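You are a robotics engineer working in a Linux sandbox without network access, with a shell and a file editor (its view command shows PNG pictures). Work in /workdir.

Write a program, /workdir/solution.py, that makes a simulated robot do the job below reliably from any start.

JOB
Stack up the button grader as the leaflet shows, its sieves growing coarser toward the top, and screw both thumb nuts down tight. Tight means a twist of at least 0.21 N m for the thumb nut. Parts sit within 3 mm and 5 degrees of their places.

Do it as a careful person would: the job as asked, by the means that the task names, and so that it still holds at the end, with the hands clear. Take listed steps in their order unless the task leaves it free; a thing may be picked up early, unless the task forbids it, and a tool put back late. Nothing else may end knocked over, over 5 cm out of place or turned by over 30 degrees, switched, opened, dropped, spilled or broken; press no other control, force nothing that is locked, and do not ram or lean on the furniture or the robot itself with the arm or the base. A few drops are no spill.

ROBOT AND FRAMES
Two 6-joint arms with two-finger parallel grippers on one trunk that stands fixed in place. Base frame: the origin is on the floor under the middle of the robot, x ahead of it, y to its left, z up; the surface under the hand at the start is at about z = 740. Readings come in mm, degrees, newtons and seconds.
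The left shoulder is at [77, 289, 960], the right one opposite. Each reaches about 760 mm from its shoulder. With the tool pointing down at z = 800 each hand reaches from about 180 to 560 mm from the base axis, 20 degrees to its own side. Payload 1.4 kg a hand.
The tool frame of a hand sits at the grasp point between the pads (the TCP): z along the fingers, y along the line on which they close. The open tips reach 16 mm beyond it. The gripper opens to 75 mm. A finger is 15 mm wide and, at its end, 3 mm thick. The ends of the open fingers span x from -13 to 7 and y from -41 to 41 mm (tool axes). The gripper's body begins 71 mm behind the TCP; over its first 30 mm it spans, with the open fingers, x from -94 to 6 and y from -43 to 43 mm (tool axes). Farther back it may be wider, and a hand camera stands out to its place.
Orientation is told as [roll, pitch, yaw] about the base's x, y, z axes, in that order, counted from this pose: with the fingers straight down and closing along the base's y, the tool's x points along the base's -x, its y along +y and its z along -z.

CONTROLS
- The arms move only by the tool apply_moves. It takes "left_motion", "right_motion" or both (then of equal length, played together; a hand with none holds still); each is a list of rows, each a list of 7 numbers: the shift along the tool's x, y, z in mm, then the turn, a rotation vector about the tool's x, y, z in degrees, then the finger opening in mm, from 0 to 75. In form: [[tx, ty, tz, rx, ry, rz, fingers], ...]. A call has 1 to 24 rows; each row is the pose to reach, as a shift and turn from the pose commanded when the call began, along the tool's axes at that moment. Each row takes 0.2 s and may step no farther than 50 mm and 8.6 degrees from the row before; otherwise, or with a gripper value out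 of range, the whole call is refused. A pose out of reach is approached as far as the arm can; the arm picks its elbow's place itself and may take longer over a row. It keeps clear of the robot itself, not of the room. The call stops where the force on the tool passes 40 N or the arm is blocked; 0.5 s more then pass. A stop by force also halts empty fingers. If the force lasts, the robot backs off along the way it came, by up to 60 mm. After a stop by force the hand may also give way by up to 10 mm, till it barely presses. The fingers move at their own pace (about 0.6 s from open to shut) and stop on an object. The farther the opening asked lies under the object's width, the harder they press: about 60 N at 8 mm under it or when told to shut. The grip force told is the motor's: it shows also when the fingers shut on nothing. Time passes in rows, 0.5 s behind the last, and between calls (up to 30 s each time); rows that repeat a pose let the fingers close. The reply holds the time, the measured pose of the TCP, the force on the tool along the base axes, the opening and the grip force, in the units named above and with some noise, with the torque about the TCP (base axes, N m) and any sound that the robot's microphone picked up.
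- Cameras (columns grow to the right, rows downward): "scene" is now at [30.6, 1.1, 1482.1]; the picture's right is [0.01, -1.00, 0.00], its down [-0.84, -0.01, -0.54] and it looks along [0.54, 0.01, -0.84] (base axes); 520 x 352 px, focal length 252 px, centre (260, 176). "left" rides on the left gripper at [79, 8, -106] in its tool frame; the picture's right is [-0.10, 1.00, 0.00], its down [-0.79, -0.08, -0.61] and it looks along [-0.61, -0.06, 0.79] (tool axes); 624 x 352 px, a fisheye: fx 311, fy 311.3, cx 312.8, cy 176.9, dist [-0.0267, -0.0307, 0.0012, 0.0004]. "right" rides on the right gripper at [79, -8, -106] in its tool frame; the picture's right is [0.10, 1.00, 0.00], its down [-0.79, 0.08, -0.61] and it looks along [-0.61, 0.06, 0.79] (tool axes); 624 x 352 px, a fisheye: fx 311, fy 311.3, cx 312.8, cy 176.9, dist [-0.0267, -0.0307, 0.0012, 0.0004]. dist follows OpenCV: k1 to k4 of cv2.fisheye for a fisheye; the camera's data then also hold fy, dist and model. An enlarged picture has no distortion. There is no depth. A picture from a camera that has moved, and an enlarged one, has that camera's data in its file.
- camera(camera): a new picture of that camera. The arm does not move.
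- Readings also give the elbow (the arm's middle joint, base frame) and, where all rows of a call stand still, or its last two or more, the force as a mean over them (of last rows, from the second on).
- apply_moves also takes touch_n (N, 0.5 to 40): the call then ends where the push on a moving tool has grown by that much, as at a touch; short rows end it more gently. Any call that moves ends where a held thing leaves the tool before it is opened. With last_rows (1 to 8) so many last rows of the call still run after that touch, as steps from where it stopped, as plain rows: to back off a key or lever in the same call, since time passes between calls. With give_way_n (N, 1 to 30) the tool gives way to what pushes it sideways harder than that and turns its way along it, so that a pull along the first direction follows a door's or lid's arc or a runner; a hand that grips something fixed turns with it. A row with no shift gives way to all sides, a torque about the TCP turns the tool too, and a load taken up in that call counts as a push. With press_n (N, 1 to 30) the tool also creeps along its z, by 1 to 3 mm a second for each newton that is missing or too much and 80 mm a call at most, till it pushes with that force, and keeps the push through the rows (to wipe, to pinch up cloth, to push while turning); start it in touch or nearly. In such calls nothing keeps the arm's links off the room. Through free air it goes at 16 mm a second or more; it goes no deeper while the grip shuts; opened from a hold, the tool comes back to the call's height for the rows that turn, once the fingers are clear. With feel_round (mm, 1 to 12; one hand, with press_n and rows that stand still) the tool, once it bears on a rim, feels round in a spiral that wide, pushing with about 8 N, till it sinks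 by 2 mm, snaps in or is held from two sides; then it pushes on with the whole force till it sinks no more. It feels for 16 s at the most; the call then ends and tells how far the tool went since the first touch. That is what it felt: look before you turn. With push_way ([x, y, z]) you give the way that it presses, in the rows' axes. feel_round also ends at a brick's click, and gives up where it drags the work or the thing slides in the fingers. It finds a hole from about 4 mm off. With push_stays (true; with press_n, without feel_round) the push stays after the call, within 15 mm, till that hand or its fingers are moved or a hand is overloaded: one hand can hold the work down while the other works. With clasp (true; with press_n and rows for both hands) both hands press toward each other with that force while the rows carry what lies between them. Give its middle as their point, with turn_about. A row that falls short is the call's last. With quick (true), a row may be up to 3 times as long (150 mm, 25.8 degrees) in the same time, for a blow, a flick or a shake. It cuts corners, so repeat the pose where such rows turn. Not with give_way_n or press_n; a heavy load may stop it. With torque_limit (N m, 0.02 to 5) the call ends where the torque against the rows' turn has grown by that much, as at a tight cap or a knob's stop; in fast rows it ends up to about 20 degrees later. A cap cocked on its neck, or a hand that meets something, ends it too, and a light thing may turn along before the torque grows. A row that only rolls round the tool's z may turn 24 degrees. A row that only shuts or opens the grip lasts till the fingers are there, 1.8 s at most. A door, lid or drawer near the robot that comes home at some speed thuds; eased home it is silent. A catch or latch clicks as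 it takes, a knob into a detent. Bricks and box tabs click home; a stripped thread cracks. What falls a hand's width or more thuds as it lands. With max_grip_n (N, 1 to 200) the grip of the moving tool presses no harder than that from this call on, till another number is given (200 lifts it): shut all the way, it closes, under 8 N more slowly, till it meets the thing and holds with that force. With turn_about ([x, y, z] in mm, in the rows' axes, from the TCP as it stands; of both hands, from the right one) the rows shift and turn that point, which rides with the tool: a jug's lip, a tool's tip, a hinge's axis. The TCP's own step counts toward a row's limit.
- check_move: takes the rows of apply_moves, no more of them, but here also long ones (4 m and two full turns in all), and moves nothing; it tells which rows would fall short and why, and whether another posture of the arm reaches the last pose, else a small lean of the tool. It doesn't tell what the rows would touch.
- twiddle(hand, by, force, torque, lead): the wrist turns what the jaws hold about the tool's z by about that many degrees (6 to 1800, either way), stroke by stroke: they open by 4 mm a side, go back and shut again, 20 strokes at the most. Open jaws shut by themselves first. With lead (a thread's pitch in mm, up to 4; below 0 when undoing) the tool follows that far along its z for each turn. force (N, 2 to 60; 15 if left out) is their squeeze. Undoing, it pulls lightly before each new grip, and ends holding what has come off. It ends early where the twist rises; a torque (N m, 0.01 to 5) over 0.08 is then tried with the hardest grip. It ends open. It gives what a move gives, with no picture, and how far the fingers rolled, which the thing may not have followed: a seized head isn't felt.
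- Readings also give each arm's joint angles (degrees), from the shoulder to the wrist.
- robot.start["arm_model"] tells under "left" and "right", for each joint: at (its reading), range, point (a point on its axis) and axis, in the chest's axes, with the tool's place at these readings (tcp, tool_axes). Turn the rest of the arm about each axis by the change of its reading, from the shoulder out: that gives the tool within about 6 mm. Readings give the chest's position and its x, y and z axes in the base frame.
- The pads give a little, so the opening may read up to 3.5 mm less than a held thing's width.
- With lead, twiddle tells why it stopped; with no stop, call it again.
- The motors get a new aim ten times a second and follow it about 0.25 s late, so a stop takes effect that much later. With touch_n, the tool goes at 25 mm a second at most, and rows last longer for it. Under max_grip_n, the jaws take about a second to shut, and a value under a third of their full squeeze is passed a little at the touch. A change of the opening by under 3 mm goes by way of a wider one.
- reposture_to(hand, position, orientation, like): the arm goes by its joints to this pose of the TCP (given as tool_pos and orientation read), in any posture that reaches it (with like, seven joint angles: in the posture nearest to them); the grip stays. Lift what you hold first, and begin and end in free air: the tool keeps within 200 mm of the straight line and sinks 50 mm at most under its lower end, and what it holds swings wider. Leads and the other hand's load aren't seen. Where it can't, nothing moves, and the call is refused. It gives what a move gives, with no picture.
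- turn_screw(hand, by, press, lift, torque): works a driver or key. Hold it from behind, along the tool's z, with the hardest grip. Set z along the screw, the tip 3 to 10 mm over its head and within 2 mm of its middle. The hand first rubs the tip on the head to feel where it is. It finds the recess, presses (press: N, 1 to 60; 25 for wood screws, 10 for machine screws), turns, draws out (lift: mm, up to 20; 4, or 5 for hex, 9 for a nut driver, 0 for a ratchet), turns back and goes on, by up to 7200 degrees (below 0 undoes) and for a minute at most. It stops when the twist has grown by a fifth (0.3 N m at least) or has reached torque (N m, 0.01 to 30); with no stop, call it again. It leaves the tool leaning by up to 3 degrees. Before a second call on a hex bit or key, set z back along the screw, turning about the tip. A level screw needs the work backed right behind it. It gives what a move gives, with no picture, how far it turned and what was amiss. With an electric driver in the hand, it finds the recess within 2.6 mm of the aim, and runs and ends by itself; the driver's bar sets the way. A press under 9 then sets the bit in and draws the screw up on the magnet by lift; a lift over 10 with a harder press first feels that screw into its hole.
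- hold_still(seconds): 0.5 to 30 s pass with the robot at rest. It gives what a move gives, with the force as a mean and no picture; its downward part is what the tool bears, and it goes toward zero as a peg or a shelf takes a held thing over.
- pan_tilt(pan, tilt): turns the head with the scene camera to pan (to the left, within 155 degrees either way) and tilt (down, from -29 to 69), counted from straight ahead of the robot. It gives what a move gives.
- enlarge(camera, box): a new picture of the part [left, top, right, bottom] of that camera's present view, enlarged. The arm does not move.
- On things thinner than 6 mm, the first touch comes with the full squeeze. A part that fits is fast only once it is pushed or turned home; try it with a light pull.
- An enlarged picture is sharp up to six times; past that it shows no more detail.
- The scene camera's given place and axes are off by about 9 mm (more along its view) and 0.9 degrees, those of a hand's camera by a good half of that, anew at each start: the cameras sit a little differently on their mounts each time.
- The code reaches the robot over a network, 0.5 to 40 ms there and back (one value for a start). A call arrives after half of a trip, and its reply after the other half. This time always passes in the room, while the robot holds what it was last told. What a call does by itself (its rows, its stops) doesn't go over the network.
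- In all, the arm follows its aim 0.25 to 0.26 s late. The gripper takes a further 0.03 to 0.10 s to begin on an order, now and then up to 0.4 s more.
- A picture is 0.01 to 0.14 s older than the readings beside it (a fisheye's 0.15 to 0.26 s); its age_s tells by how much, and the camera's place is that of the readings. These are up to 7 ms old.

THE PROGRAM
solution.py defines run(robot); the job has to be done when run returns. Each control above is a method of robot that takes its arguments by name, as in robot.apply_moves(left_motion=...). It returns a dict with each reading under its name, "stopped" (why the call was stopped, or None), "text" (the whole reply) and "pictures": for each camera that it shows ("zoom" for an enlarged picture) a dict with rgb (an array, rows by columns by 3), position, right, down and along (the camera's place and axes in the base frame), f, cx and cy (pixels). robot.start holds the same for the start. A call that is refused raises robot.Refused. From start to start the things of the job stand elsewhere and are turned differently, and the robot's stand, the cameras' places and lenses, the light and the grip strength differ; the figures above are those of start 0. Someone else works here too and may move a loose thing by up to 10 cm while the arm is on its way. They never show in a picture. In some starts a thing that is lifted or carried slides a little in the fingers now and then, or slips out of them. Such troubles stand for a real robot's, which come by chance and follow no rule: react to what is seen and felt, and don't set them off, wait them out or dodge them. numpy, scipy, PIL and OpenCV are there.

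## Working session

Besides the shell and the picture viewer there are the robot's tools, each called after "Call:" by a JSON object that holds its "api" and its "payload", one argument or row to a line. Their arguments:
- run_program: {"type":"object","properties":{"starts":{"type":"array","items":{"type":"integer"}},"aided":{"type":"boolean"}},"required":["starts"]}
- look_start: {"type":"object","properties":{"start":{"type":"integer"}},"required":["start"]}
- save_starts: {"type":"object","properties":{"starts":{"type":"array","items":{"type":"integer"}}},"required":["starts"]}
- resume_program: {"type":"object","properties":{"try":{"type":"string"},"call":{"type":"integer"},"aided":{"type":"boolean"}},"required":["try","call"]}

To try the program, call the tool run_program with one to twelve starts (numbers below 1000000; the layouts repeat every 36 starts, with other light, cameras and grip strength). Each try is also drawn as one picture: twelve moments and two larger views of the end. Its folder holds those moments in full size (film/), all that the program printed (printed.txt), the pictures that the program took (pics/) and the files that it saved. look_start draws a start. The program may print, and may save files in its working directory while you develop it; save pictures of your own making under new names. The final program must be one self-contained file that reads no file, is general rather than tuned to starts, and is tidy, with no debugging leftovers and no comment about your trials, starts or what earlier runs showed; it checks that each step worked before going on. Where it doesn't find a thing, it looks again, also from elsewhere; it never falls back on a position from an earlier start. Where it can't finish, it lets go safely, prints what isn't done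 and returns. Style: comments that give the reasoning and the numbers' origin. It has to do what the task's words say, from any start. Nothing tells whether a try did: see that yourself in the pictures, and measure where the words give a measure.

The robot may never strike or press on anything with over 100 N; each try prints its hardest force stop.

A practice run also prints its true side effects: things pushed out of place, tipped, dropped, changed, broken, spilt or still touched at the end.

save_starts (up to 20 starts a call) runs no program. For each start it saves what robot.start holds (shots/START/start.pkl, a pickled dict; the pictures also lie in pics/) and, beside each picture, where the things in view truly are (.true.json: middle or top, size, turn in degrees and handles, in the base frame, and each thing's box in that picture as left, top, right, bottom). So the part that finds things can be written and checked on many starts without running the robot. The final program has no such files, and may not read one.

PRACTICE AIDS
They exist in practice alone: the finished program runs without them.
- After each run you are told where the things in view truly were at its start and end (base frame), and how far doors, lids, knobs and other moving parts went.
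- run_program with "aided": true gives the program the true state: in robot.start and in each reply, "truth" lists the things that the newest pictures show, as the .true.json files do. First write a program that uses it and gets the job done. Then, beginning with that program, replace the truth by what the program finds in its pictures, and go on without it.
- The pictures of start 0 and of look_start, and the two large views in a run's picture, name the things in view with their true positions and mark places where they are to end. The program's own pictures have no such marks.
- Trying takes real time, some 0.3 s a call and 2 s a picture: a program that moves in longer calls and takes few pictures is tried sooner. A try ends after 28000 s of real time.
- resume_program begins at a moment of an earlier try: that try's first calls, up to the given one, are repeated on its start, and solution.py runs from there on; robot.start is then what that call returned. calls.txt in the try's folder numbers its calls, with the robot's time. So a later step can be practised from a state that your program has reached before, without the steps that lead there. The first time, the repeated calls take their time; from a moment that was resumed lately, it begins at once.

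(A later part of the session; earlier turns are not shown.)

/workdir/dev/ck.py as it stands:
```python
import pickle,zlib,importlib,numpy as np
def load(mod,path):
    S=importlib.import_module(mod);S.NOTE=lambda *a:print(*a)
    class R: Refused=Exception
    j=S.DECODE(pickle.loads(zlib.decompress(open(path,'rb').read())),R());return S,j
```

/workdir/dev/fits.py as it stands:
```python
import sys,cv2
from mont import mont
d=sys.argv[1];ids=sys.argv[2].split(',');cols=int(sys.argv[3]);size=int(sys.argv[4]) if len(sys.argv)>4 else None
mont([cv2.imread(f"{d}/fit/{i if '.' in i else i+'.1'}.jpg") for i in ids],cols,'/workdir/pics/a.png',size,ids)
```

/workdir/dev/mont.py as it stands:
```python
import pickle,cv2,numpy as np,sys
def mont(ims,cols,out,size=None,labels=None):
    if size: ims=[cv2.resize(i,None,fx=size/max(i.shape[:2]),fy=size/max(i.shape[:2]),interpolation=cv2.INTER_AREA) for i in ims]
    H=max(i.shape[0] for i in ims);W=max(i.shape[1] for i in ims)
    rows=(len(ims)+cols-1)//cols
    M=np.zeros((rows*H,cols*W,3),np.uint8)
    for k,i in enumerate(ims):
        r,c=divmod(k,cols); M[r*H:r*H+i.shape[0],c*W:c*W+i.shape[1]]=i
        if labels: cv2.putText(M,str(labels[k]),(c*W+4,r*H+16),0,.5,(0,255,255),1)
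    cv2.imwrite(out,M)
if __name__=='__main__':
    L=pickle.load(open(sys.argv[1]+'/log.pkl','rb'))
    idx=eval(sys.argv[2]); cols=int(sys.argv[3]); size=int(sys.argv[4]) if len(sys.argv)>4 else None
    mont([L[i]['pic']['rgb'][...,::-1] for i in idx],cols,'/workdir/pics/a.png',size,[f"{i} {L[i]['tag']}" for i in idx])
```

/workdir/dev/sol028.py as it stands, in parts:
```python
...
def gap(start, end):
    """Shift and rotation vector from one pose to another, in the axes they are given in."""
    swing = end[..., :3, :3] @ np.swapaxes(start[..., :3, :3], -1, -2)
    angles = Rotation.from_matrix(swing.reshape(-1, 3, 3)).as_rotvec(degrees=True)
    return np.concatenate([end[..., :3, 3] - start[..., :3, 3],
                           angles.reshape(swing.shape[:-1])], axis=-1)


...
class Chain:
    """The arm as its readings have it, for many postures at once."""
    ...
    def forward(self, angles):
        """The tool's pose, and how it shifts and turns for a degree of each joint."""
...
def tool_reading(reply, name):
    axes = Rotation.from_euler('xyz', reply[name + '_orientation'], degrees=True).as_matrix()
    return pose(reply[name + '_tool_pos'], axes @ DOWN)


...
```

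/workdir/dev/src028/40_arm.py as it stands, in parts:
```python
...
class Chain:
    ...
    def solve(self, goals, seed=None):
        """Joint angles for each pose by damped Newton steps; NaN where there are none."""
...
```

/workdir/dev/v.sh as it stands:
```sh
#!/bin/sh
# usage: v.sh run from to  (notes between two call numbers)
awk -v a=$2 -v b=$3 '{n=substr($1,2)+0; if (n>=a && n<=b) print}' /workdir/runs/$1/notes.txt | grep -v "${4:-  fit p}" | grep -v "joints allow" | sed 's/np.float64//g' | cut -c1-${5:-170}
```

```bash
cd /workdir/dev; dev=1; ./v.sh 028_start45 0 2000 | grep -n "TROUBLE\|PICK\|place heading\|DRAG\|relay\|hardship" | cut -c1-170
```

```text
6:[51 73s] hardship inf
15:[51 73s] relay clamp bar 1.35 1.29 1 (array([400.,  84.]), 90.0)
16:[51 73s] PICK clamp bar 0.06 left 0 ((-109.43925226390085), 60, array([ 0., -0., -0.]))
29:[77 130s] relay purple sieve 2.73 1.46 4 (array([568., -60.]), 0.0)
30:[77 130s] PICK purple sieve 1.27 right 41 ((32.0), 60, array([ 0.,  0., -0.]))
44:[103 188s] DRAG 67.0 [-35   0   0] 0.52 ('left', 58, ((-24.0), 105, array([ 0.57, -0.2 , -0.  ])))
45:[110 208s] TROUBLE the base is not where it was seen
49:[121 217s] hardship inf
69:[121 217s] DRAG 67.0 [-35   0   0] 1.73 ('left', 58, ((-48.0), 105, array([ 0.57, -0.2 , -0.  ])))
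74:[145 269s] hardship 2.35
87:[145 269s] PICK catch pan 1.09 left 35 ((-56.0), 60, array([ 0., -0., -0.]))
93:[159 299s] place heading -16.0 0.31
107:[178 327s] PICK pink sieve 0.97 left 35 ((0.0), 60, array([ 0., -0., -0.]))
113:[190 343s] place heading -16.0 0.16
129:[211 372s] PICK teal sieve 1.15 left 41 ((-32.0), 60, array([ 0., -0., -0.]))
130:[215 379s] TROUBLE the teal sieve is not where it was seen
134:[226 392s] PICK teal sieve 1.05 left 35 ((-40.0), 60, array([ 0., -0., -0.]))
140:[240 417s] place heading -8.0 0.21
157:[263 449s] PICK orange sieve 1.4 left 35 ((48.0), 60, array([ 0., -0., -0.]))
163:[276 471s] place heading -8.0 0.18
179:[299 507s] PICK purple sieve 1.54 left 41 ((0.0), (200.01998892965867), array([ 0.24, -0.17, -0.  ]))
185:[311 527s] place heading -16.0 0.02
202:[334 556s] PICK lid 0.93 left 41 ((-8.0), 60, array([ 0., -0., -0.]))
209:[349 579s] place heading -16.0 0.06
227:[375 612s] PICK clamp bar 1.68 left 41 ((-90.27300066653977), 60, array([ 0., -0., -0.]))
233:[387 629s] place heading 7.12 0.18
249:[408 655s] PICK collar 0.46 left 28 ((-40.0), 60, array([ 0., -0., -0.]))
255:[420 671s] place heading -24.0 0.07
270:[439 695s] PICK collar 1.48 left 46 ((-48.0), 60, array([ 0., -0., -0.]))
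276:[452 714s] place heading -16.0 0.22
279:[459 726s] TROUBLE a pose is out of the left arm's reach
281:[460 727s] place heading 0 inf
282:[460 727s] TROUBLE the collar cannot be seated as it is held
284:[460 727s] relay collar 2.92 2.9 5 (array([400., -12.]), 0.0)
289:[482 760s] PICK collar 2.9 left 50 ((-40.0), 60, array([ 0., -0., -0.]))
295:[495 783s] place heading -40.0 1.0
310:[515 808s] PICK thumb nut 0.5 left 28 ((-40.0), 60, array([ 0., -0., -0.]))
316:[528 829s] place heading -24.0 0.03
384:[654 1062s] PICK thumb nut 1.86 left 46 ((-64.0), 60, array([ 0., -0., -0.]))
390:[667 1081s] place heading -16.0 0.25
```

```bash
cd /workdir; for s in 82 86 55 89 40; do echo == $s; grep -B7 -A7 "TROUBLE" runs/028_start$s/notes.txt | sed 's/np.float64//g' | cut -c1-150 | grep -v CHECKP | head -24; done
```

```text
== 82
[51 76s] rehearsed collar 0.89
[51 76s] rehearsed thumb nut 0.58
[51 76s] rehearsed thumb nut 0.71
[51 76s] PICK catch pan 1.74 left 35 ((-120.0), 60, array([ 0., -0., -0.]))
[60 110s]   fit p28.1 left f=412 catc=0.93
[61 112s]   TEXT left hand out of reach, approached as far as the arm can: row 4 (row 4: the arm would meet the robot's body; short by 4.0 mm and 0.0 
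[62 112s] TROUBLE the left arm fell short of a pose
[63 114s] PICK catch pan 2.02 left 41 ((-64.0), 60, array([ 0., -0., -0.]))
[67 122s]   fit p29.1 left f=431 catc=0.88 teal=0.51
[70 125s]   fit p30.1 left f=406 catc=0.92 teal=0.69 thum=0.40
[70 125s]   fit p30.2 left f=406 catc=0.92 teal=0.69
[71 127s]     landed [ 0.76 -0.59  1.22 -0.43 -0.24 -0.03]
[72 129s] gripped catch pan 4.0 36.5 [ 0.66 -0.81  1.66 -0.1  -0.09 -0.22]
== 86
[181 278s] PICK purple sieve 1.5 left 41 ((-8.0), 60, array([ 0., -0., -0.]))
[185 284s]   fit p60.1 left f=520 purp=0.68
[188 286s]   fit p61.1 left f=511 purp=0.12
[188 286s]   fit p61.2 left f=511 
[188 286s]   fit p61.3 left f=511 purp=0.09
[188 286s]   fit p61.4 left f=511 purp=0.16
[188 286s] TROUBLE the purple sieve is not where it was seen
[199 298s]   fit p68.1 scene f=1286 purp=0.79
[199 298s] search: missing []
[199 298s]   err base(-6.0,-9.3,-0.3) catc(-6.0,-8.8,-0.3) pink(-5.9,-9.6,-0.3) teal(-5.9,-9.5,-0.3) oran(-6.1,-8.7,-0.3) purp(-6.4,-9.5,0.5) lid(-4.7
[199 298s] PICK purple sieve 0.88 left 35 ((-48.0), (199.9997318737977), array([ 0., -0., -0.]))
[204 313s]   fit p69.1 left f=444 purp=0.88
[207 316s]   fit p70.1 left f=438 purp=0.74
== 55
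[222 381s]   fit p66.1 right f=396 purp=0.73 thum=0.82
[225 383s]   fit p67.1 right f=395 purp=0.10 thum=0.27
[225 383s]   fit p67.2 right f=395 
[225 383s]   fit p67.3 right f=395 purp=0.10
[225 383s]   fit p67.4 right f=395 purp=0.29
[225 383s]   fit p67.5 right f=395 thum=0.15
[225 383s]   fit p67.6 right f=395 thum=0.24
[225 383s] TROUBLE the purple sieve is not where it was seen
[236 394s]   fit p74.1 scene f=1322 purp=0.84
[237 394s]   fit p75.1 scene f=1322 thum=0.92
[237 394s] search: missing []
[237 394s]   err base(-18.8,-3.0,-0.3) catc(-17.5,-3.4,-0.3) pink(-18.6,-3.3,-0.4) teal(-18.9,-3.9,-0.3) oran(-18.6,-3.2,-0.3) purp(-18.2,-3.5,0.5) li
[237 394s] PICK purple sieve 1.54 right 46 ((40.0), 60, array([ 0.,  0., -0.]))
[242 406s]   fit p76.1 right f=423 base=0.92
== 89
[296 472s]   fit p84.1 right f=422 base=0.66
[296 472s]   fit p84.2 right f=422 base=0.72
[296 472s]   fit p84.3 right f=422 base=0.66
[296 472s]   fit p84.4 right f=422 clam=0.28 thum=0.91 thum=0.95
[296 472s]   fit p84.5 right f=422 thum=0.93 thum=0.97
[296 472s]   fit p84.6 right f=422 clam=0.59
[296 472s]   fit p84.7 right f=422 clam=0.43
[296 472s] TROUBLE the clamp bar is not where it was seen
[307 485s]   fit p91.1 scene f=1366 clam=0.99
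[307 485s] search: missing []
[307 485s]   err base(-3.3,9.8,-0.3) catc(-2.6,9.1,-0.3) pink(-2.5,9.5,-0.2) teal(-2.7,9.9,-0.2) oran(-2.8,9.4,-0.3) purp(-2.8,9.7,-0.3) lid(-2.8,9.0,
[307 485s] PICK clamp bar 1.1 left 35 ((-91.61378302582561), 60, array([ 0., -0., -0.]))
[312 498s]   fit p92.1 left f=525 clam=1.00 coll=0.97
[315 501s]   fit p93.1 left f=376 clam=1.00 coll=0.97
== 40
[270 424s] PICK clamp bar 2.48 right 46 ((100.0077279691273), 60, array([ 0.,  0., -0.]))
[278 446s]   fit p79.1 right f=382 clam=0.98 thum=0.90
[281 448s]   fit p80.1 right f=329 clam=0.88 thum=0.90
[282 450s]     landed [ 3.76  1.46  1.29  0.26 -0.6  -0.13]
[284 454s]     landed [ 0.26  1.32  1.34  0.04  0.02 -0.04]
[285 455s] gripped clamp bar 31.6 54.6 [ 0.2   1.11  1.3   0.02  0.07 -0.05]
[285 455s]   err clam(-4.4,12.2,-0.0)
[287 458s] TROUBLE the clamp bar has left the fingers
[298 470s]   fit p87.1 scene f=1203 clam=0.99
[298 470s] search: missing []
[298 470s]   err base(-3.8,15.1,-0.3) catc(-5.0,15.3,-0.2) pink(-3.8,14.9,-0.2) teal(-3.5,14.8,-0.2) oran(-4.5,14.8,-0.2) purp(-3.8,15.4,-0.2) lid(-3.
[298 470s] PICK clamp bar 3.65 right 46 ((89.04365718458979), 60, array([ 0.,  0., -0.]))
[303 483s]   fit p88.1 right f=378 clam=0.99 thum=0.92
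[306 485s]   fit p89.1 right f=335 clam=0.85 thum=0.84
```

```bash
cd /workdir/dev; ./v.sh 028_start45 104 121 zzz 200;  ./v.sh 028_start45 211 226 zzz 200; ./v.sh 028_start45 446 462 zzz 200; cat > mv.py <<'E'
# where parts truly were, over time: lists jumps of loose parts
import sys,pickle,numpy as np
for r in sys.argv[1:]:
    start,log=pickle.load(open(f'/workdir/runs/{r}/log.pkl','rb'));last={};n=0
    for name,k,rep in log:
        if isinstance(rep,str): continue
        n+=1
        for t in rep.get('truth') or []:
            if t['name'] in('collar','thumb nut'): continue
            c=np.array(t['centre'],float)
            o=last.get(t['name'])
            if o is not None and np.linalg.norm(c-o)>8 and c[2]<850 and abs(c[2]-o[2])<2: print(r,n,t['name'],o,c)
            last[t['name']]=c
E
python3 mv.py 028_start45 028_start86 028_start55 028_start89
```

```text
[110 208s]   fit p38.1 left f=313 base=0.33
[110 208s]   fit p38.2 left f=313 base=0.29
[110 208s]   fit p38.3 left f=313 base=0.29
[110 208s]   fit p38.4 left f=313 
[110 208s] TROUBLE the base is not where it was seen
[110 208s] CHECKPOINT 110
[121 217s]   fit p45.1 scene f=928 base=0.99
[121 217s] search: missing []
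[121 217s]   err base(-22.3,-12.8,-0.5) catc(-23.7,-11.1,0.5) pink(-21.8,-12.2,0.5) teal(-23.5,-12.0,0.5) oran(-22.0,-11.0,0.5) purp(-21.2,-13.0,0.5) lid(-21.8,-11.9,0.5) clam(-22.0,-11.1,-0.0) coll(-
[121 217s] hardship inf
[121 217s]   drag 67.0 35 2.34 2.77 2.77
[121 217s]   drag -67.0 35 2.34 2.77 2.77
[121 217s]   drag 67.0 55 2.14 2.83 2.77
[121 217s]   drag -67.0 55 2.14 2.83 2.77
[121 217s]   drag 67.0 75 1.95 2.89 2.77
[121 217s]   drag -67.0 75 1.95 2.89 2.77
[121 217s]   drag 67.0 100 1.79 3.04 2.77
[121 217s]   drag -67.0 100 1.8 3.05 2.77
[121 217s] rehearsed catch pan 1.05
[121 217s] rehearsed pink sieve 0.93
[121 217s] rehearsed teal sieve 1.16
[121 217s] rehearsed orange sieve 1.36
[121 217s] rehearsed purple sieve 1.69
[121 217s] rehearsed lid 0.85
[121 217s] rehearsed clamp bar 1.3
[121 217s] rehearsed collar 0.46
[121 217s] rehearsed collar 0.46
[121 217s] rehearsed thumb nut 0.49
[121 217s] rehearsed thumb nut 0.45
[121 217s] DRAG 67.0 [-35   0   0] 1.73 ('left', 58, ((-48.0), 105, array([ 0.57, -0.2 , -0.  ])))
[211 372s] SEATED pink sieve [-0.35  0.07  0.25] ca[0. 0.] pi[-1.  0.]
[211 372s] CHECKPOINT 211
[211 372s] PICK teal sieve 1.15 left 41 ((-32.0), 60, array([ 0., -0., -0.]))
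[215 379s]   fit p72.1 left f=466 teal=0.16 purp=0.63
[215 379s]   fit p72.2 left f=466 purp=0.69
[215 379s]   fit p72.3 left f=466 teal=0.18
[215 379s]   fit p72.4 left f=466 teal=0.11
[215 379s] TROUBLE the teal sieve is not where it was seen
[215 379s] CHECKPOINT 215
[226 392s]   fit p79.1 scene f=1616 teal=0.86
[226 392s] search: missing []
[226 392s]   err base(-21.1,-12.5,-0.5) catc(-20.9,-12.6,-0.5) pink(-20.4,-12.3,-0.5) teal(-23.9,-12.3,0.5) oran(-21.7,-11.1,0.5) purp(-22.3,-12.8,0.5) lid(-21.6,-12.0,0.5) clam(-21.8,-11.3,-0.0) coll
[226 392s] PICK teal sieve 1.05 left 35 ((-40.0), 60, array([ 0., -0., -0.]))
[447 707s]   fit p132.1 left f=896 coll=1.00 thum=0.80
[448 710s]     landed [ 1.34 -0.74  0.92 -0.4   0.05  0.27]
[449 711s] gripped collar 20.9 21.8 [ 1.18 -0.01  0.71 -0.26  0.17  0.32]
[449 711s]   err coll(-22.2,-10.4,-0.0)
[452 714s]   fit p133.1 left f=1048 coll=1.00
[452 714s]   fit p133.2 left f=1048 
[452 714s] in hand True [-0.74 -0.07  0.19  0.14  0.73 -0.15]
[452 714s]   err coll(-23.3,-11.4,-0.5)
[452 714s] place heading -16.0 0.22
[456 723s]   fit p134.1 left f=313 coll=0.87
[456 723s]   fit p134.2 left f=313 lid=0.96 clam=0.87
[459 726s]   fit p135.1 left f=477 coll=1.00
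[459 726s]   fit p135.2 left f=477 lid=0.09 clam=0.22
[459 726s]   fit p135.3 left f=477 
[459 726s] seen coll lid! clam! [ 3.59  0.58 46.4 ]
[459 726s]   err base(-21.6,-12.5,-0.3) clam(-20.6,-12.9,-0.1) coll(-3.8,-18.4,28.0 t2)
[459 726s] TROUBLE a pose is out of the left arm's reach
[459 726s] CHECKPOINT 459
[460 727s] place heading 0 inf
[460 727s] TROUBLE the collar cannot be seated as it is held
[460 727s] CHECKPOINT 460
[460 727s] relay collar 2.92 2.9 5 (array([400., -12.]), 0.0)
028_start45 68 clamp bar [467.  83. 804.] [421.  94. 805.]
028_start45 131 grader base [637.  93. 828.] [611.  99. 828.]
028_start45 212 teal sieve [ 510. -149.  755.] [ 440. -186.  755.]
028_start86 186 purple sieve [605. -57. 755.] [514. -25. 755.]
028_start55 223 purple sieve [ 657. -169.  755.] [616. -84. 755.]
028_start89 294 clamp bar [396. -54. 746.] [ 394. -112.  746.]
```

```bash
cd /workdir/dev; python3 fits.py ../runs/028_start45 38.1,133.1,134.1,134.2,135.1,135.2 3 560
```

```text
(no output)
```

View /workdir/pics/a.png

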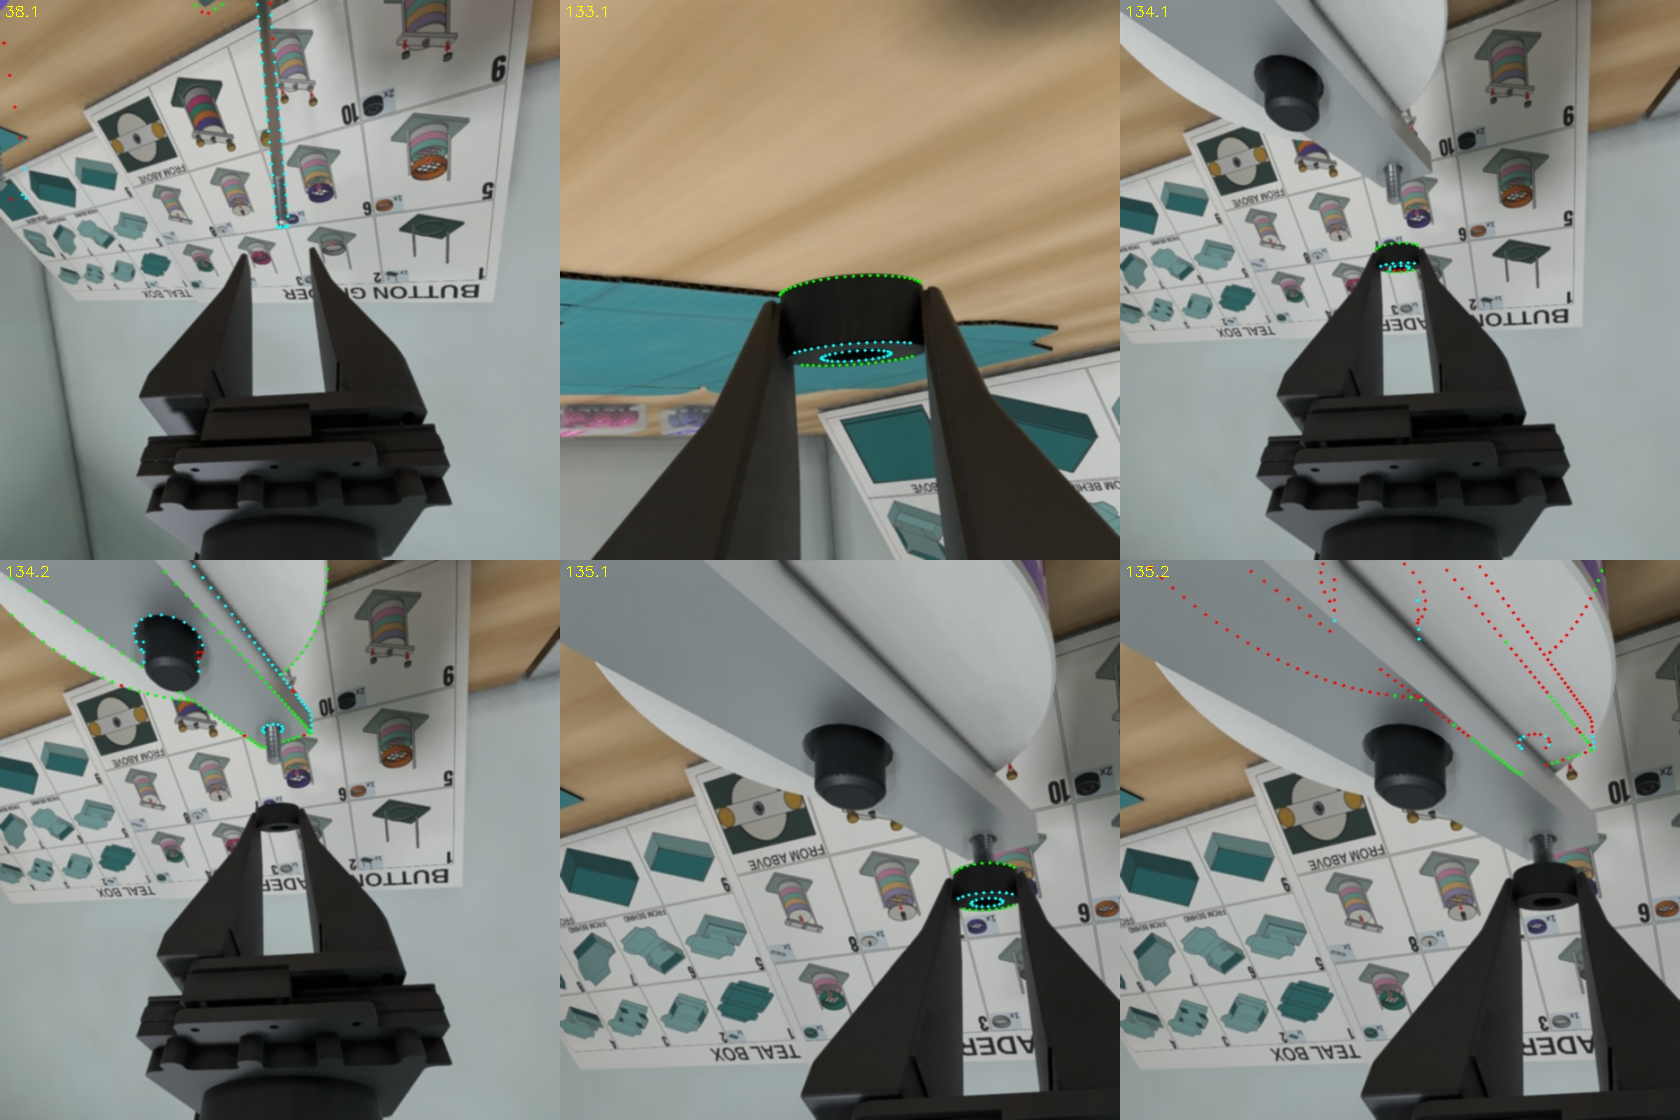

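```bash
cd /workdir/dev; cat > calls.py <<'E'
import sys,pickle,numpy as np
np.set_printoptions(precision=1,suppress=True,linewidth=200)
start,log=pickle.load(open(f'/workdir/runs/{sys.argv[1]}/log.pkl','rb'));a,b,arm=int(sys.argv[2]),int(sys.argv[3]),sys.argv[4];n=0
for name,k,r in log:
    if isinstance(r,str):
        if a<=n<=b: print('refused',name,r)
        continue
    n+=1
    if a<=n<=b:
        rows=k.get(arm+'_motion')
        print(n,name,len(rows) if rows else '',np.array(rows[-1]) if rows else '',*[np.array(r[arm+x]) for x in('_tool_pos','_orientation','_joint angles','_wrist_force') if arm+x in r],r.get('stopped'))
        if 'pictures' in r and r['pictures']: p=list(r['pictures'].values())[0];print('    cam',np.array(p['position']),p.get('age_s'))
        if len(sys.argv)>5: print('     ',[(t['centre'],t['tilt']) for t in r.get('truth') or [] if t['name']==sys.argv[5]])
E
python3 calls.py 028_start45 453 461 left collar
```

```text
453 apply_moves 24 [-140.2  258.8   25.8  -20.9    1.8  -15.9    0. ] [625.9  46.7 940.3] [  2.1 -50.5 -24.3] [24.8 46.3  0.  60.9 22.2 92.5  0.3] [-8.8  4.3 -1.2] None
      [([544.0, 90.0, 902.0], 0), ([634.0, 49.0, 916.0], 5)]
454 apply_moves 9 [-29.8  70.6  -6.1  -5.1   0.   -4.2   0. ] [668.7 106.2 970.1] [  1.8 -50.8 -17.3] [18.3 53.1  0.  42.1 34.  92.6  0.6] [ 2.2 -0.8  0.5] None
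      [([544.0, 90.0, 902.0], 0), ([676.0, 108.0, 945.0], 5)]
455 hold_still   [668.7 106.2 969.7] [  1.8 -50.7 -17.3] [18.3 53.2  0.  42.1 34.1 92.6  0.7] [-3.2  0.7 -0.7] None
      [([544.0, 90.0, 902.0], 0), ([676.0, 108.0, 945.0], 5)]
456 enlarge   None
    cam [542.9 149.5 974.3] 0.252
      [([544.0, 90.0, 902.0], 0), ([676.0, 108.0, 945.0], 5)]
457 apply_moves 3 [2.2 0.3 4.4 0.  3.4 0.  0. ] [673.6 105.3 977. ] [  1.8 -49.1 -17.2] [18.2 61.5  0.  23.3 46.  92.6  0.7] [-9.1  2.9 -1.6] None
      [([544.0, 90.0, 902.0], 0), ([665.0, 112.0, 920.0], 2)]
458 hold_still   [671.6 105.6 972.7] [  1.8 -48.4 -17.2] [18.2 61.6  0.  23.8 46.3 92.6  0.7] [-9.6  3.3 -2.5] None
      [([544.0, 90.0, 902.0], 0), ([663.0, 113.0, 920.0], 2)]
459 enlarge   None
    cam [545.6 148.8 982.2] 0.236
      [([544.0, 90.0, 902.0], 0), ([662.0, 113.0, 920.0], 2)]
460 apply_moves 3 [-18.4  -8.3 -19.2   0.6  -6.1   1.    0. ] [667.2 102.  966.3] [  2.4 -50.1 -18.2] [18.8 54.   0.  40.8 35.1 92.8  0.3] [13.2 -4.1  2.7] None
      [([544.0, 90.0, 902.0], 0), ([687.0, 104.0, 974.0], 12)]
461 apply_moves 24 [ 180.3 -167.9  -49.4   16.     5.2   12.4    0. ] [478.1 -12.  857.8] [  1.1 -45.7 -36.8] [ 37.2  32.5   0.  101.2   0.6  91.4   0.3] [ 6.6 -4.3 -1.8] None
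      [([544.0, 90.0, 902.0], 0), ([485.0, -4.0, 833.0], 3)]
```

```bash
cd /workdir/dev; cat > elb.py <<'E'
import sys,pickle,glob,numpy as np
import sol028 as S
np.set_printoptions(precision=1,suppress=True,linewidth=200)
start,log=pickle.load(open('/workdir/runs/028_start45/log.pkl','rb'));n=0
ch=S.Chain(start['arm_model']['left'],start['chest position'])
for name,k,r in log:
    if isinstance(r,str): continue
    n+=1
    if 453<=n<=461 and 'left_tool_pos' in r:
        q=np.array(r['left_joint angles'])[S.JOINTS]
        print(n,r['t'],S.gap(ch.forward(q)[0],S.tool_reading(r,'left')),r['left_elbow'],r['left_width'],r['left_moment'])
        if n in(457,460): print(np.array(k['left_motion']));print(r['text'])
for d in sorted(glob.glob('/workdir/runs/02[78]_*')):
    start,log=pickle.load(open(d+'/log.pkl','rb'));n=0;out=[]
    for name,k,r in log:
        if isinstance(r,str): continue
        n+=1
        for a in('left','right'):
            if a+'_joint angles' in r and name=='apply_moves' and a+'_motion' in k and r[a+'_joint angles'][3]<36: out.append(f"{n}:{r[a+'_joint angles'][3]:.0f}")
    print(d[-11:],' '.join(out[:30]))
E
python3 elb.py
```

```text
453 719.9 [-0.1  0.4 -0.5  0.   0.1 -0. ] [251.6, 212.9, 1142.7] 20.6 [-0.06, -0.07, -0.06]
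454 722.4 [-0.1 -0.  -0.1 -0.   0.  -0. ] [279.1, 227.8, 1117.3] 20.6 [-0.03, 0.03, -0.01]
455 723.4 [ 0.2 -0.1  0.9  0.  -0.1 -0.1] [277.3, 226.2, 1115.7] 20.6 [0.0, -0.05, -0.02]
457 724.8 [-0.  -0.4 -0.7  0.   0.1 -0.1] [296.7, 224.5, 1085.9] 20.5 [-0.06, -0.17, -0.01]
[[ 0.5  0.2  2.5  0.1  1.7 -0.1  0. ]
 [ 1.7  0.3  3.9  0.   2.9 -0.   0. ]
 [ 2.2  0.3  4.4  0.   3.4  0.   0. ]]
t: 724.8
left_tool_pos: [673.6, 105.3, 977.0]
left_orientation: [1.8, -49.1, -17.2]
left_wrist_force: [-9.1, 2.9, -1.6]
left_moment: [-0.06, -0.17, -0.01]
left_width: 20.5
left_grip_force: 22.4
left_joint angles: [18.2, 61.5, 0.0, 23.3, 46.0, 92.6, 0.7]
left_elbow: [296.7, 224.5, 1085.9]
right_tool_pos: [229.5, -469.9, 990.1]
right_orientation: [-0.1, 0.0, -39.9]
right_wrist_force: [-0.1, 0.3, -0.4]
right_moment: [0.02, 0.0, 0.02]
right_width: 18.1
right_grip_force: 0.1
right_joint angles: [-44.2, 2.6, 0.0, 99.7, 77.8, 90.1, -4.3]
right_elbow: [82.3, -326.4, 1226.9]
left joints allow a turn about the tool's z of: [120.0, -120.0]
chest position: [-0.0, 0.1, 960.0]
chest axes: [[1.0, 0.0, 0.0], [0.0, 1.0, 0.0], [0.0, 0.0, 1.0]]
head pan, tilt: [0.0, 60.1]
458 725.9 [-0.2 -0.7  0.3 -0.  -0.1 -0.1] [300.6, 219.4, 1085.8] 20.5 [-0.03, -0.06, -0.05]
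460 727.4 [-0.   0.3 -0.4 -0.   0.   0.1] [279.7, 225.6, 1114.1] 20.5 [-0.02, 0.1, -0.02]
[[-22.5  -8.3 -18.3   0.6  -4.4   0.3   0. ]
 [-19.6  -8.2 -18.9   0.6  -5.6   1.    0. ]
 [-18.4  -8.3 -19.2   0.6  -6.1   1.    0. ]]
t: 727.4
left_tool_pos: [667.2, 102.0, 966.3]
left_orientation: [2.4, -50.1, -18.2]
left_wrist_force: [13.2, -4.1, 2.7]
left_moment: [-0.02, 0.1, -0.02]
left_width: 20.5
left_grip_force: 22.3
left_joint angles: [18.8, 54.0, 0.0, 40.8, 35.1, 92.8, 0.3]
left_elbow: [279.7, 225.6, 1114.1]
right_tool_pos: [229.5, -469.9, 990.1]
right_orientation: [-0.1, 0.0, -39.9]
right_wrist_force: [0.1, 0.1, 0.1]
right_moment: [0.0, 0.0, 0.01]
right_width: 18.1
right_grip_force: 0.0
right_joint angles: [-44.2, 2.6, 0.0, 99.7, 77.8, 90.1, -4.3]
right_elbow: [82.3, -326.4, 1226.9]
left joints allow a turn about the tool's z of: [120.0, -120.0]
chest position: [-0.0, 0.1, 960.0]
chest axes: [[1.0, 0.0, 0.0], [0.0, 1.0, 0.0], [0.0, 0.0, 1.0]]
head pan, tilt: [0.0, 60.1]
461 734.9 [ 0.3  0.2  0.3  0.   0.  -0. ] [189.7, 203.4, 1185.1] 20.5 [0.12, 0.04, 0.03]
027_start39 
027_start40 
027_start41 
027_start42 319:31 322:33 337:34
027_start43 541:35 542:35 564:36
027_start44 531:35 532:35 536:34 537:35 549:36 550:35 554:36 555:36 572:36 573:35 577:36 578:36 585:35 586:35 604:35 627:36
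027_start45 
027_start47 
027_start49 
027_start51 199:32 242:32 295:35
027_start52 
027_start55 292:34 295:35 534:30 537:29 538:29
028_start40 
028_start45 457:23
028_start55 448:36 449:35 454:35 455:34 460:35 461:35 470:35 476:35 491:35 497:35 575:30 578:28 579:30 580:29 581:31 582:30 583:30
028_start72 560:36 572:35 577:35 590:35 591:34
028_start73 
028_start74 436:35 442:36 443:36 448:35 449:36 457:34 458:35 463:35 478:36 479:35 499:36 520:36
028_start78 
028_start82 
028_start84 
028_start86 
028_start89 
028_start90 285:35 305:36
```

```bash
cd /workdir/dev; python3 calls.py 027_start42 316 326 left "clamp bar" | grep -v cam | paste - - | cut -c1-220; python3 calls.py 027_start42 316 326 right "clamp bar" | grep -v cam| paste - - | cut -c1-220 | head -3; ./v.sh 028_start55 570 590 zzz 160
```

```text
316 apply_moves   [225.8 468.  991. ] [ 0.3  0.5 40.4] [-44.4   2.1   0.  100.   78.3  90.4  -3.9] [-1.  -1.1 -0.8] None	      [([428.0, 86.0, 944.0], 0)]
317 hold_still   [225.4 468.4 991.1] [ 0.3  0.5 40.5] [-44.5   2.1   0.  100.   78.3  90.4  -4. ] [-2.6 -3.6 -1.9] None	      [([428.0, 86.0, 944.0], 0)]
318 enlarge   None	      [([428.0, 86.0, 944.0], 0)]
319 apply_moves   [225.9 468.3 991.1] [ 0.3  0.4 40.4] [-44.4   2.2   0.  100.   78.3  90.4  -4. ] [-1.7 -1.1 -1.5] None	      [([537.0, 96.0, 945.0], 0)]
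320 hold_still   [226.  468.3 991.2] [ 0.3  0.4 40.4] [-44.4   2.2   0.   99.9  78.3  90.4  -4. ] [-1.5 -0.6 -0.1] None	      [([537.0, 96.0, 945.0], 0)]
321 enlarge   None	      [([537.0, 96.0, 945.0], 0)]
322 apply_moves   [226.  468.4 991.2] [ 0.3  0.4 40.4] [-44.4   2.2   0.   99.9  78.3  90.4  -4. ] [-2.  -1.5 -1.3] None	      [([540.0, 98.0, 946.0], 1)]
323 hold_still   [226.1 468.3 991.2] [ 0.3  0.4 40.4] [-44.4   2.2   0.   99.9  78.3  90.4  -4. ] [-1.5 -1.1 -1.5] None	      [([539.0, 98.0, 946.0], 1)]
324 enlarge   None	      [([539.0, 98.0, 946.0], 1)]
325 apply_moves   [226.2 468.4 991.2] [ 0.3  0.4 40.4] [-44.4   2.2   0.   99.9  78.3  90.4  -4. ] [-1.1 -2.2 -1. ] None	      [([537.0, 97.0, 928.0], 0)]
326 hold_still   [226.2 468.4 991.2] [ 0.3  0.4 40.4] [-44.4   2.2   0.   99.9  78.3  90.4  -4. ] [-0.9 -1.5 -0.9] None	      [([537.0, 97.0, 928.0], 0)]
316 apply_moves 14 [-177.4    5.4 -149.6    0.7   -4.    -2.6    0. ] [430.3  70.5 952. ] [  5.8 -49.3  75.5] [ 37.   31.3   0.   80.5  29.1  56.7 -29.1] [-0.3  0.2 -3.7] None	      [([428.0, 86.0, 944.0], 0)]
317 hold_still   [430.3  70.6 952.2] [  5.7 -49.4  75.5] [ 37.   31.2   0.   80.5  29.1  56.7 -29.1] [-0.9  0.1 -2.9] None	      [([428.0, 86.0, 944.0], 0)]
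318 enlarge   None	      [([428.0, 86.0, 944.0], 0)]
[574 960s]   fit p131.1 right f=811 thum=0.89
[577 963s]   fit p132.1 right f=772 thum=0.91
[578 965s]     landed [-2.58  0.09 -0.86 -0.06  0.27  0.03]
[580 969s]     landed [-2.71 -1.5  -5.53 -0.21  0.64 -0.01]
[582 972s]     landed [-0.95 -0.8  -2.15 -0.08  0.25  0.19]
[583 974s] gripped thumb nut 30.4 28.5 [-2.42 -1.45 -3.07 -0.31  0.76  0.18]
[583 974s]   err thum(-18.3,-3.5,0.5)
[586 976s]   fit p133.1 right f=760 thum=0.98
[586 976s]   fit p133.2 right f=760 
[586 976s] in hand True [ 4.53 -0.06 -0.25 -0.22  1.62  0.29]
[586 976s]   err thum(-17.7,-4.1,1.8 t1)
```

```bash
cd /workdir/dev; cat > elb2.py <<'E'
from ck import *
import sys
S=importlib.import_module('sol028');d='/workdir/runs/028_start45'
np.set_printoptions(precision=1,suppress=True,linewidth=200)
start,log=pickle.load(open(d+'/log.pkl','rb'))
S,j=load('sol028',d+'/ck_459.bin');arm=j.arms[0];cmd=arm.servo.command
print('command q',arm.chain.solve(cmd[None]),'motors',arm.links.motors,cmd[:3,3],'links',arm.links.value)
print(arm.servo.extra,arm.servo.way)
S,j=load('sol028',d+'/ck_460.bin');arm=j.arms[0];cmd=arm.servo.command
print('command q',arm.chain.solve(cmd[None]),'motors',arm.links.motors,cmd[:3,3])
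E
python3 elb2.py
```

```text
command q [[18.  63.7 21.7 48.2 93.1  0.9]] motors [18.3 61.4 24.1 46.1 92.6  0.7] [670.7 110.  958.4] links [ 0.1  0.2  0.7  3.1 -0.8  1.3  0.2  0.1  0.   0.1  0.1  0.   0.   0.1 -0.   0.5  0.9  0. ]
[ 0.   0.2 -0.1  0.1  0.  -0. ] [-1.  1. -1.  1.  1.  1.]
command q [[18.9 51.7 42.5 33.5 93.2  0.2]] motors [18.8 54.  40.9 35.  92.8  0.4] [667.4 101.3 984.4]
```

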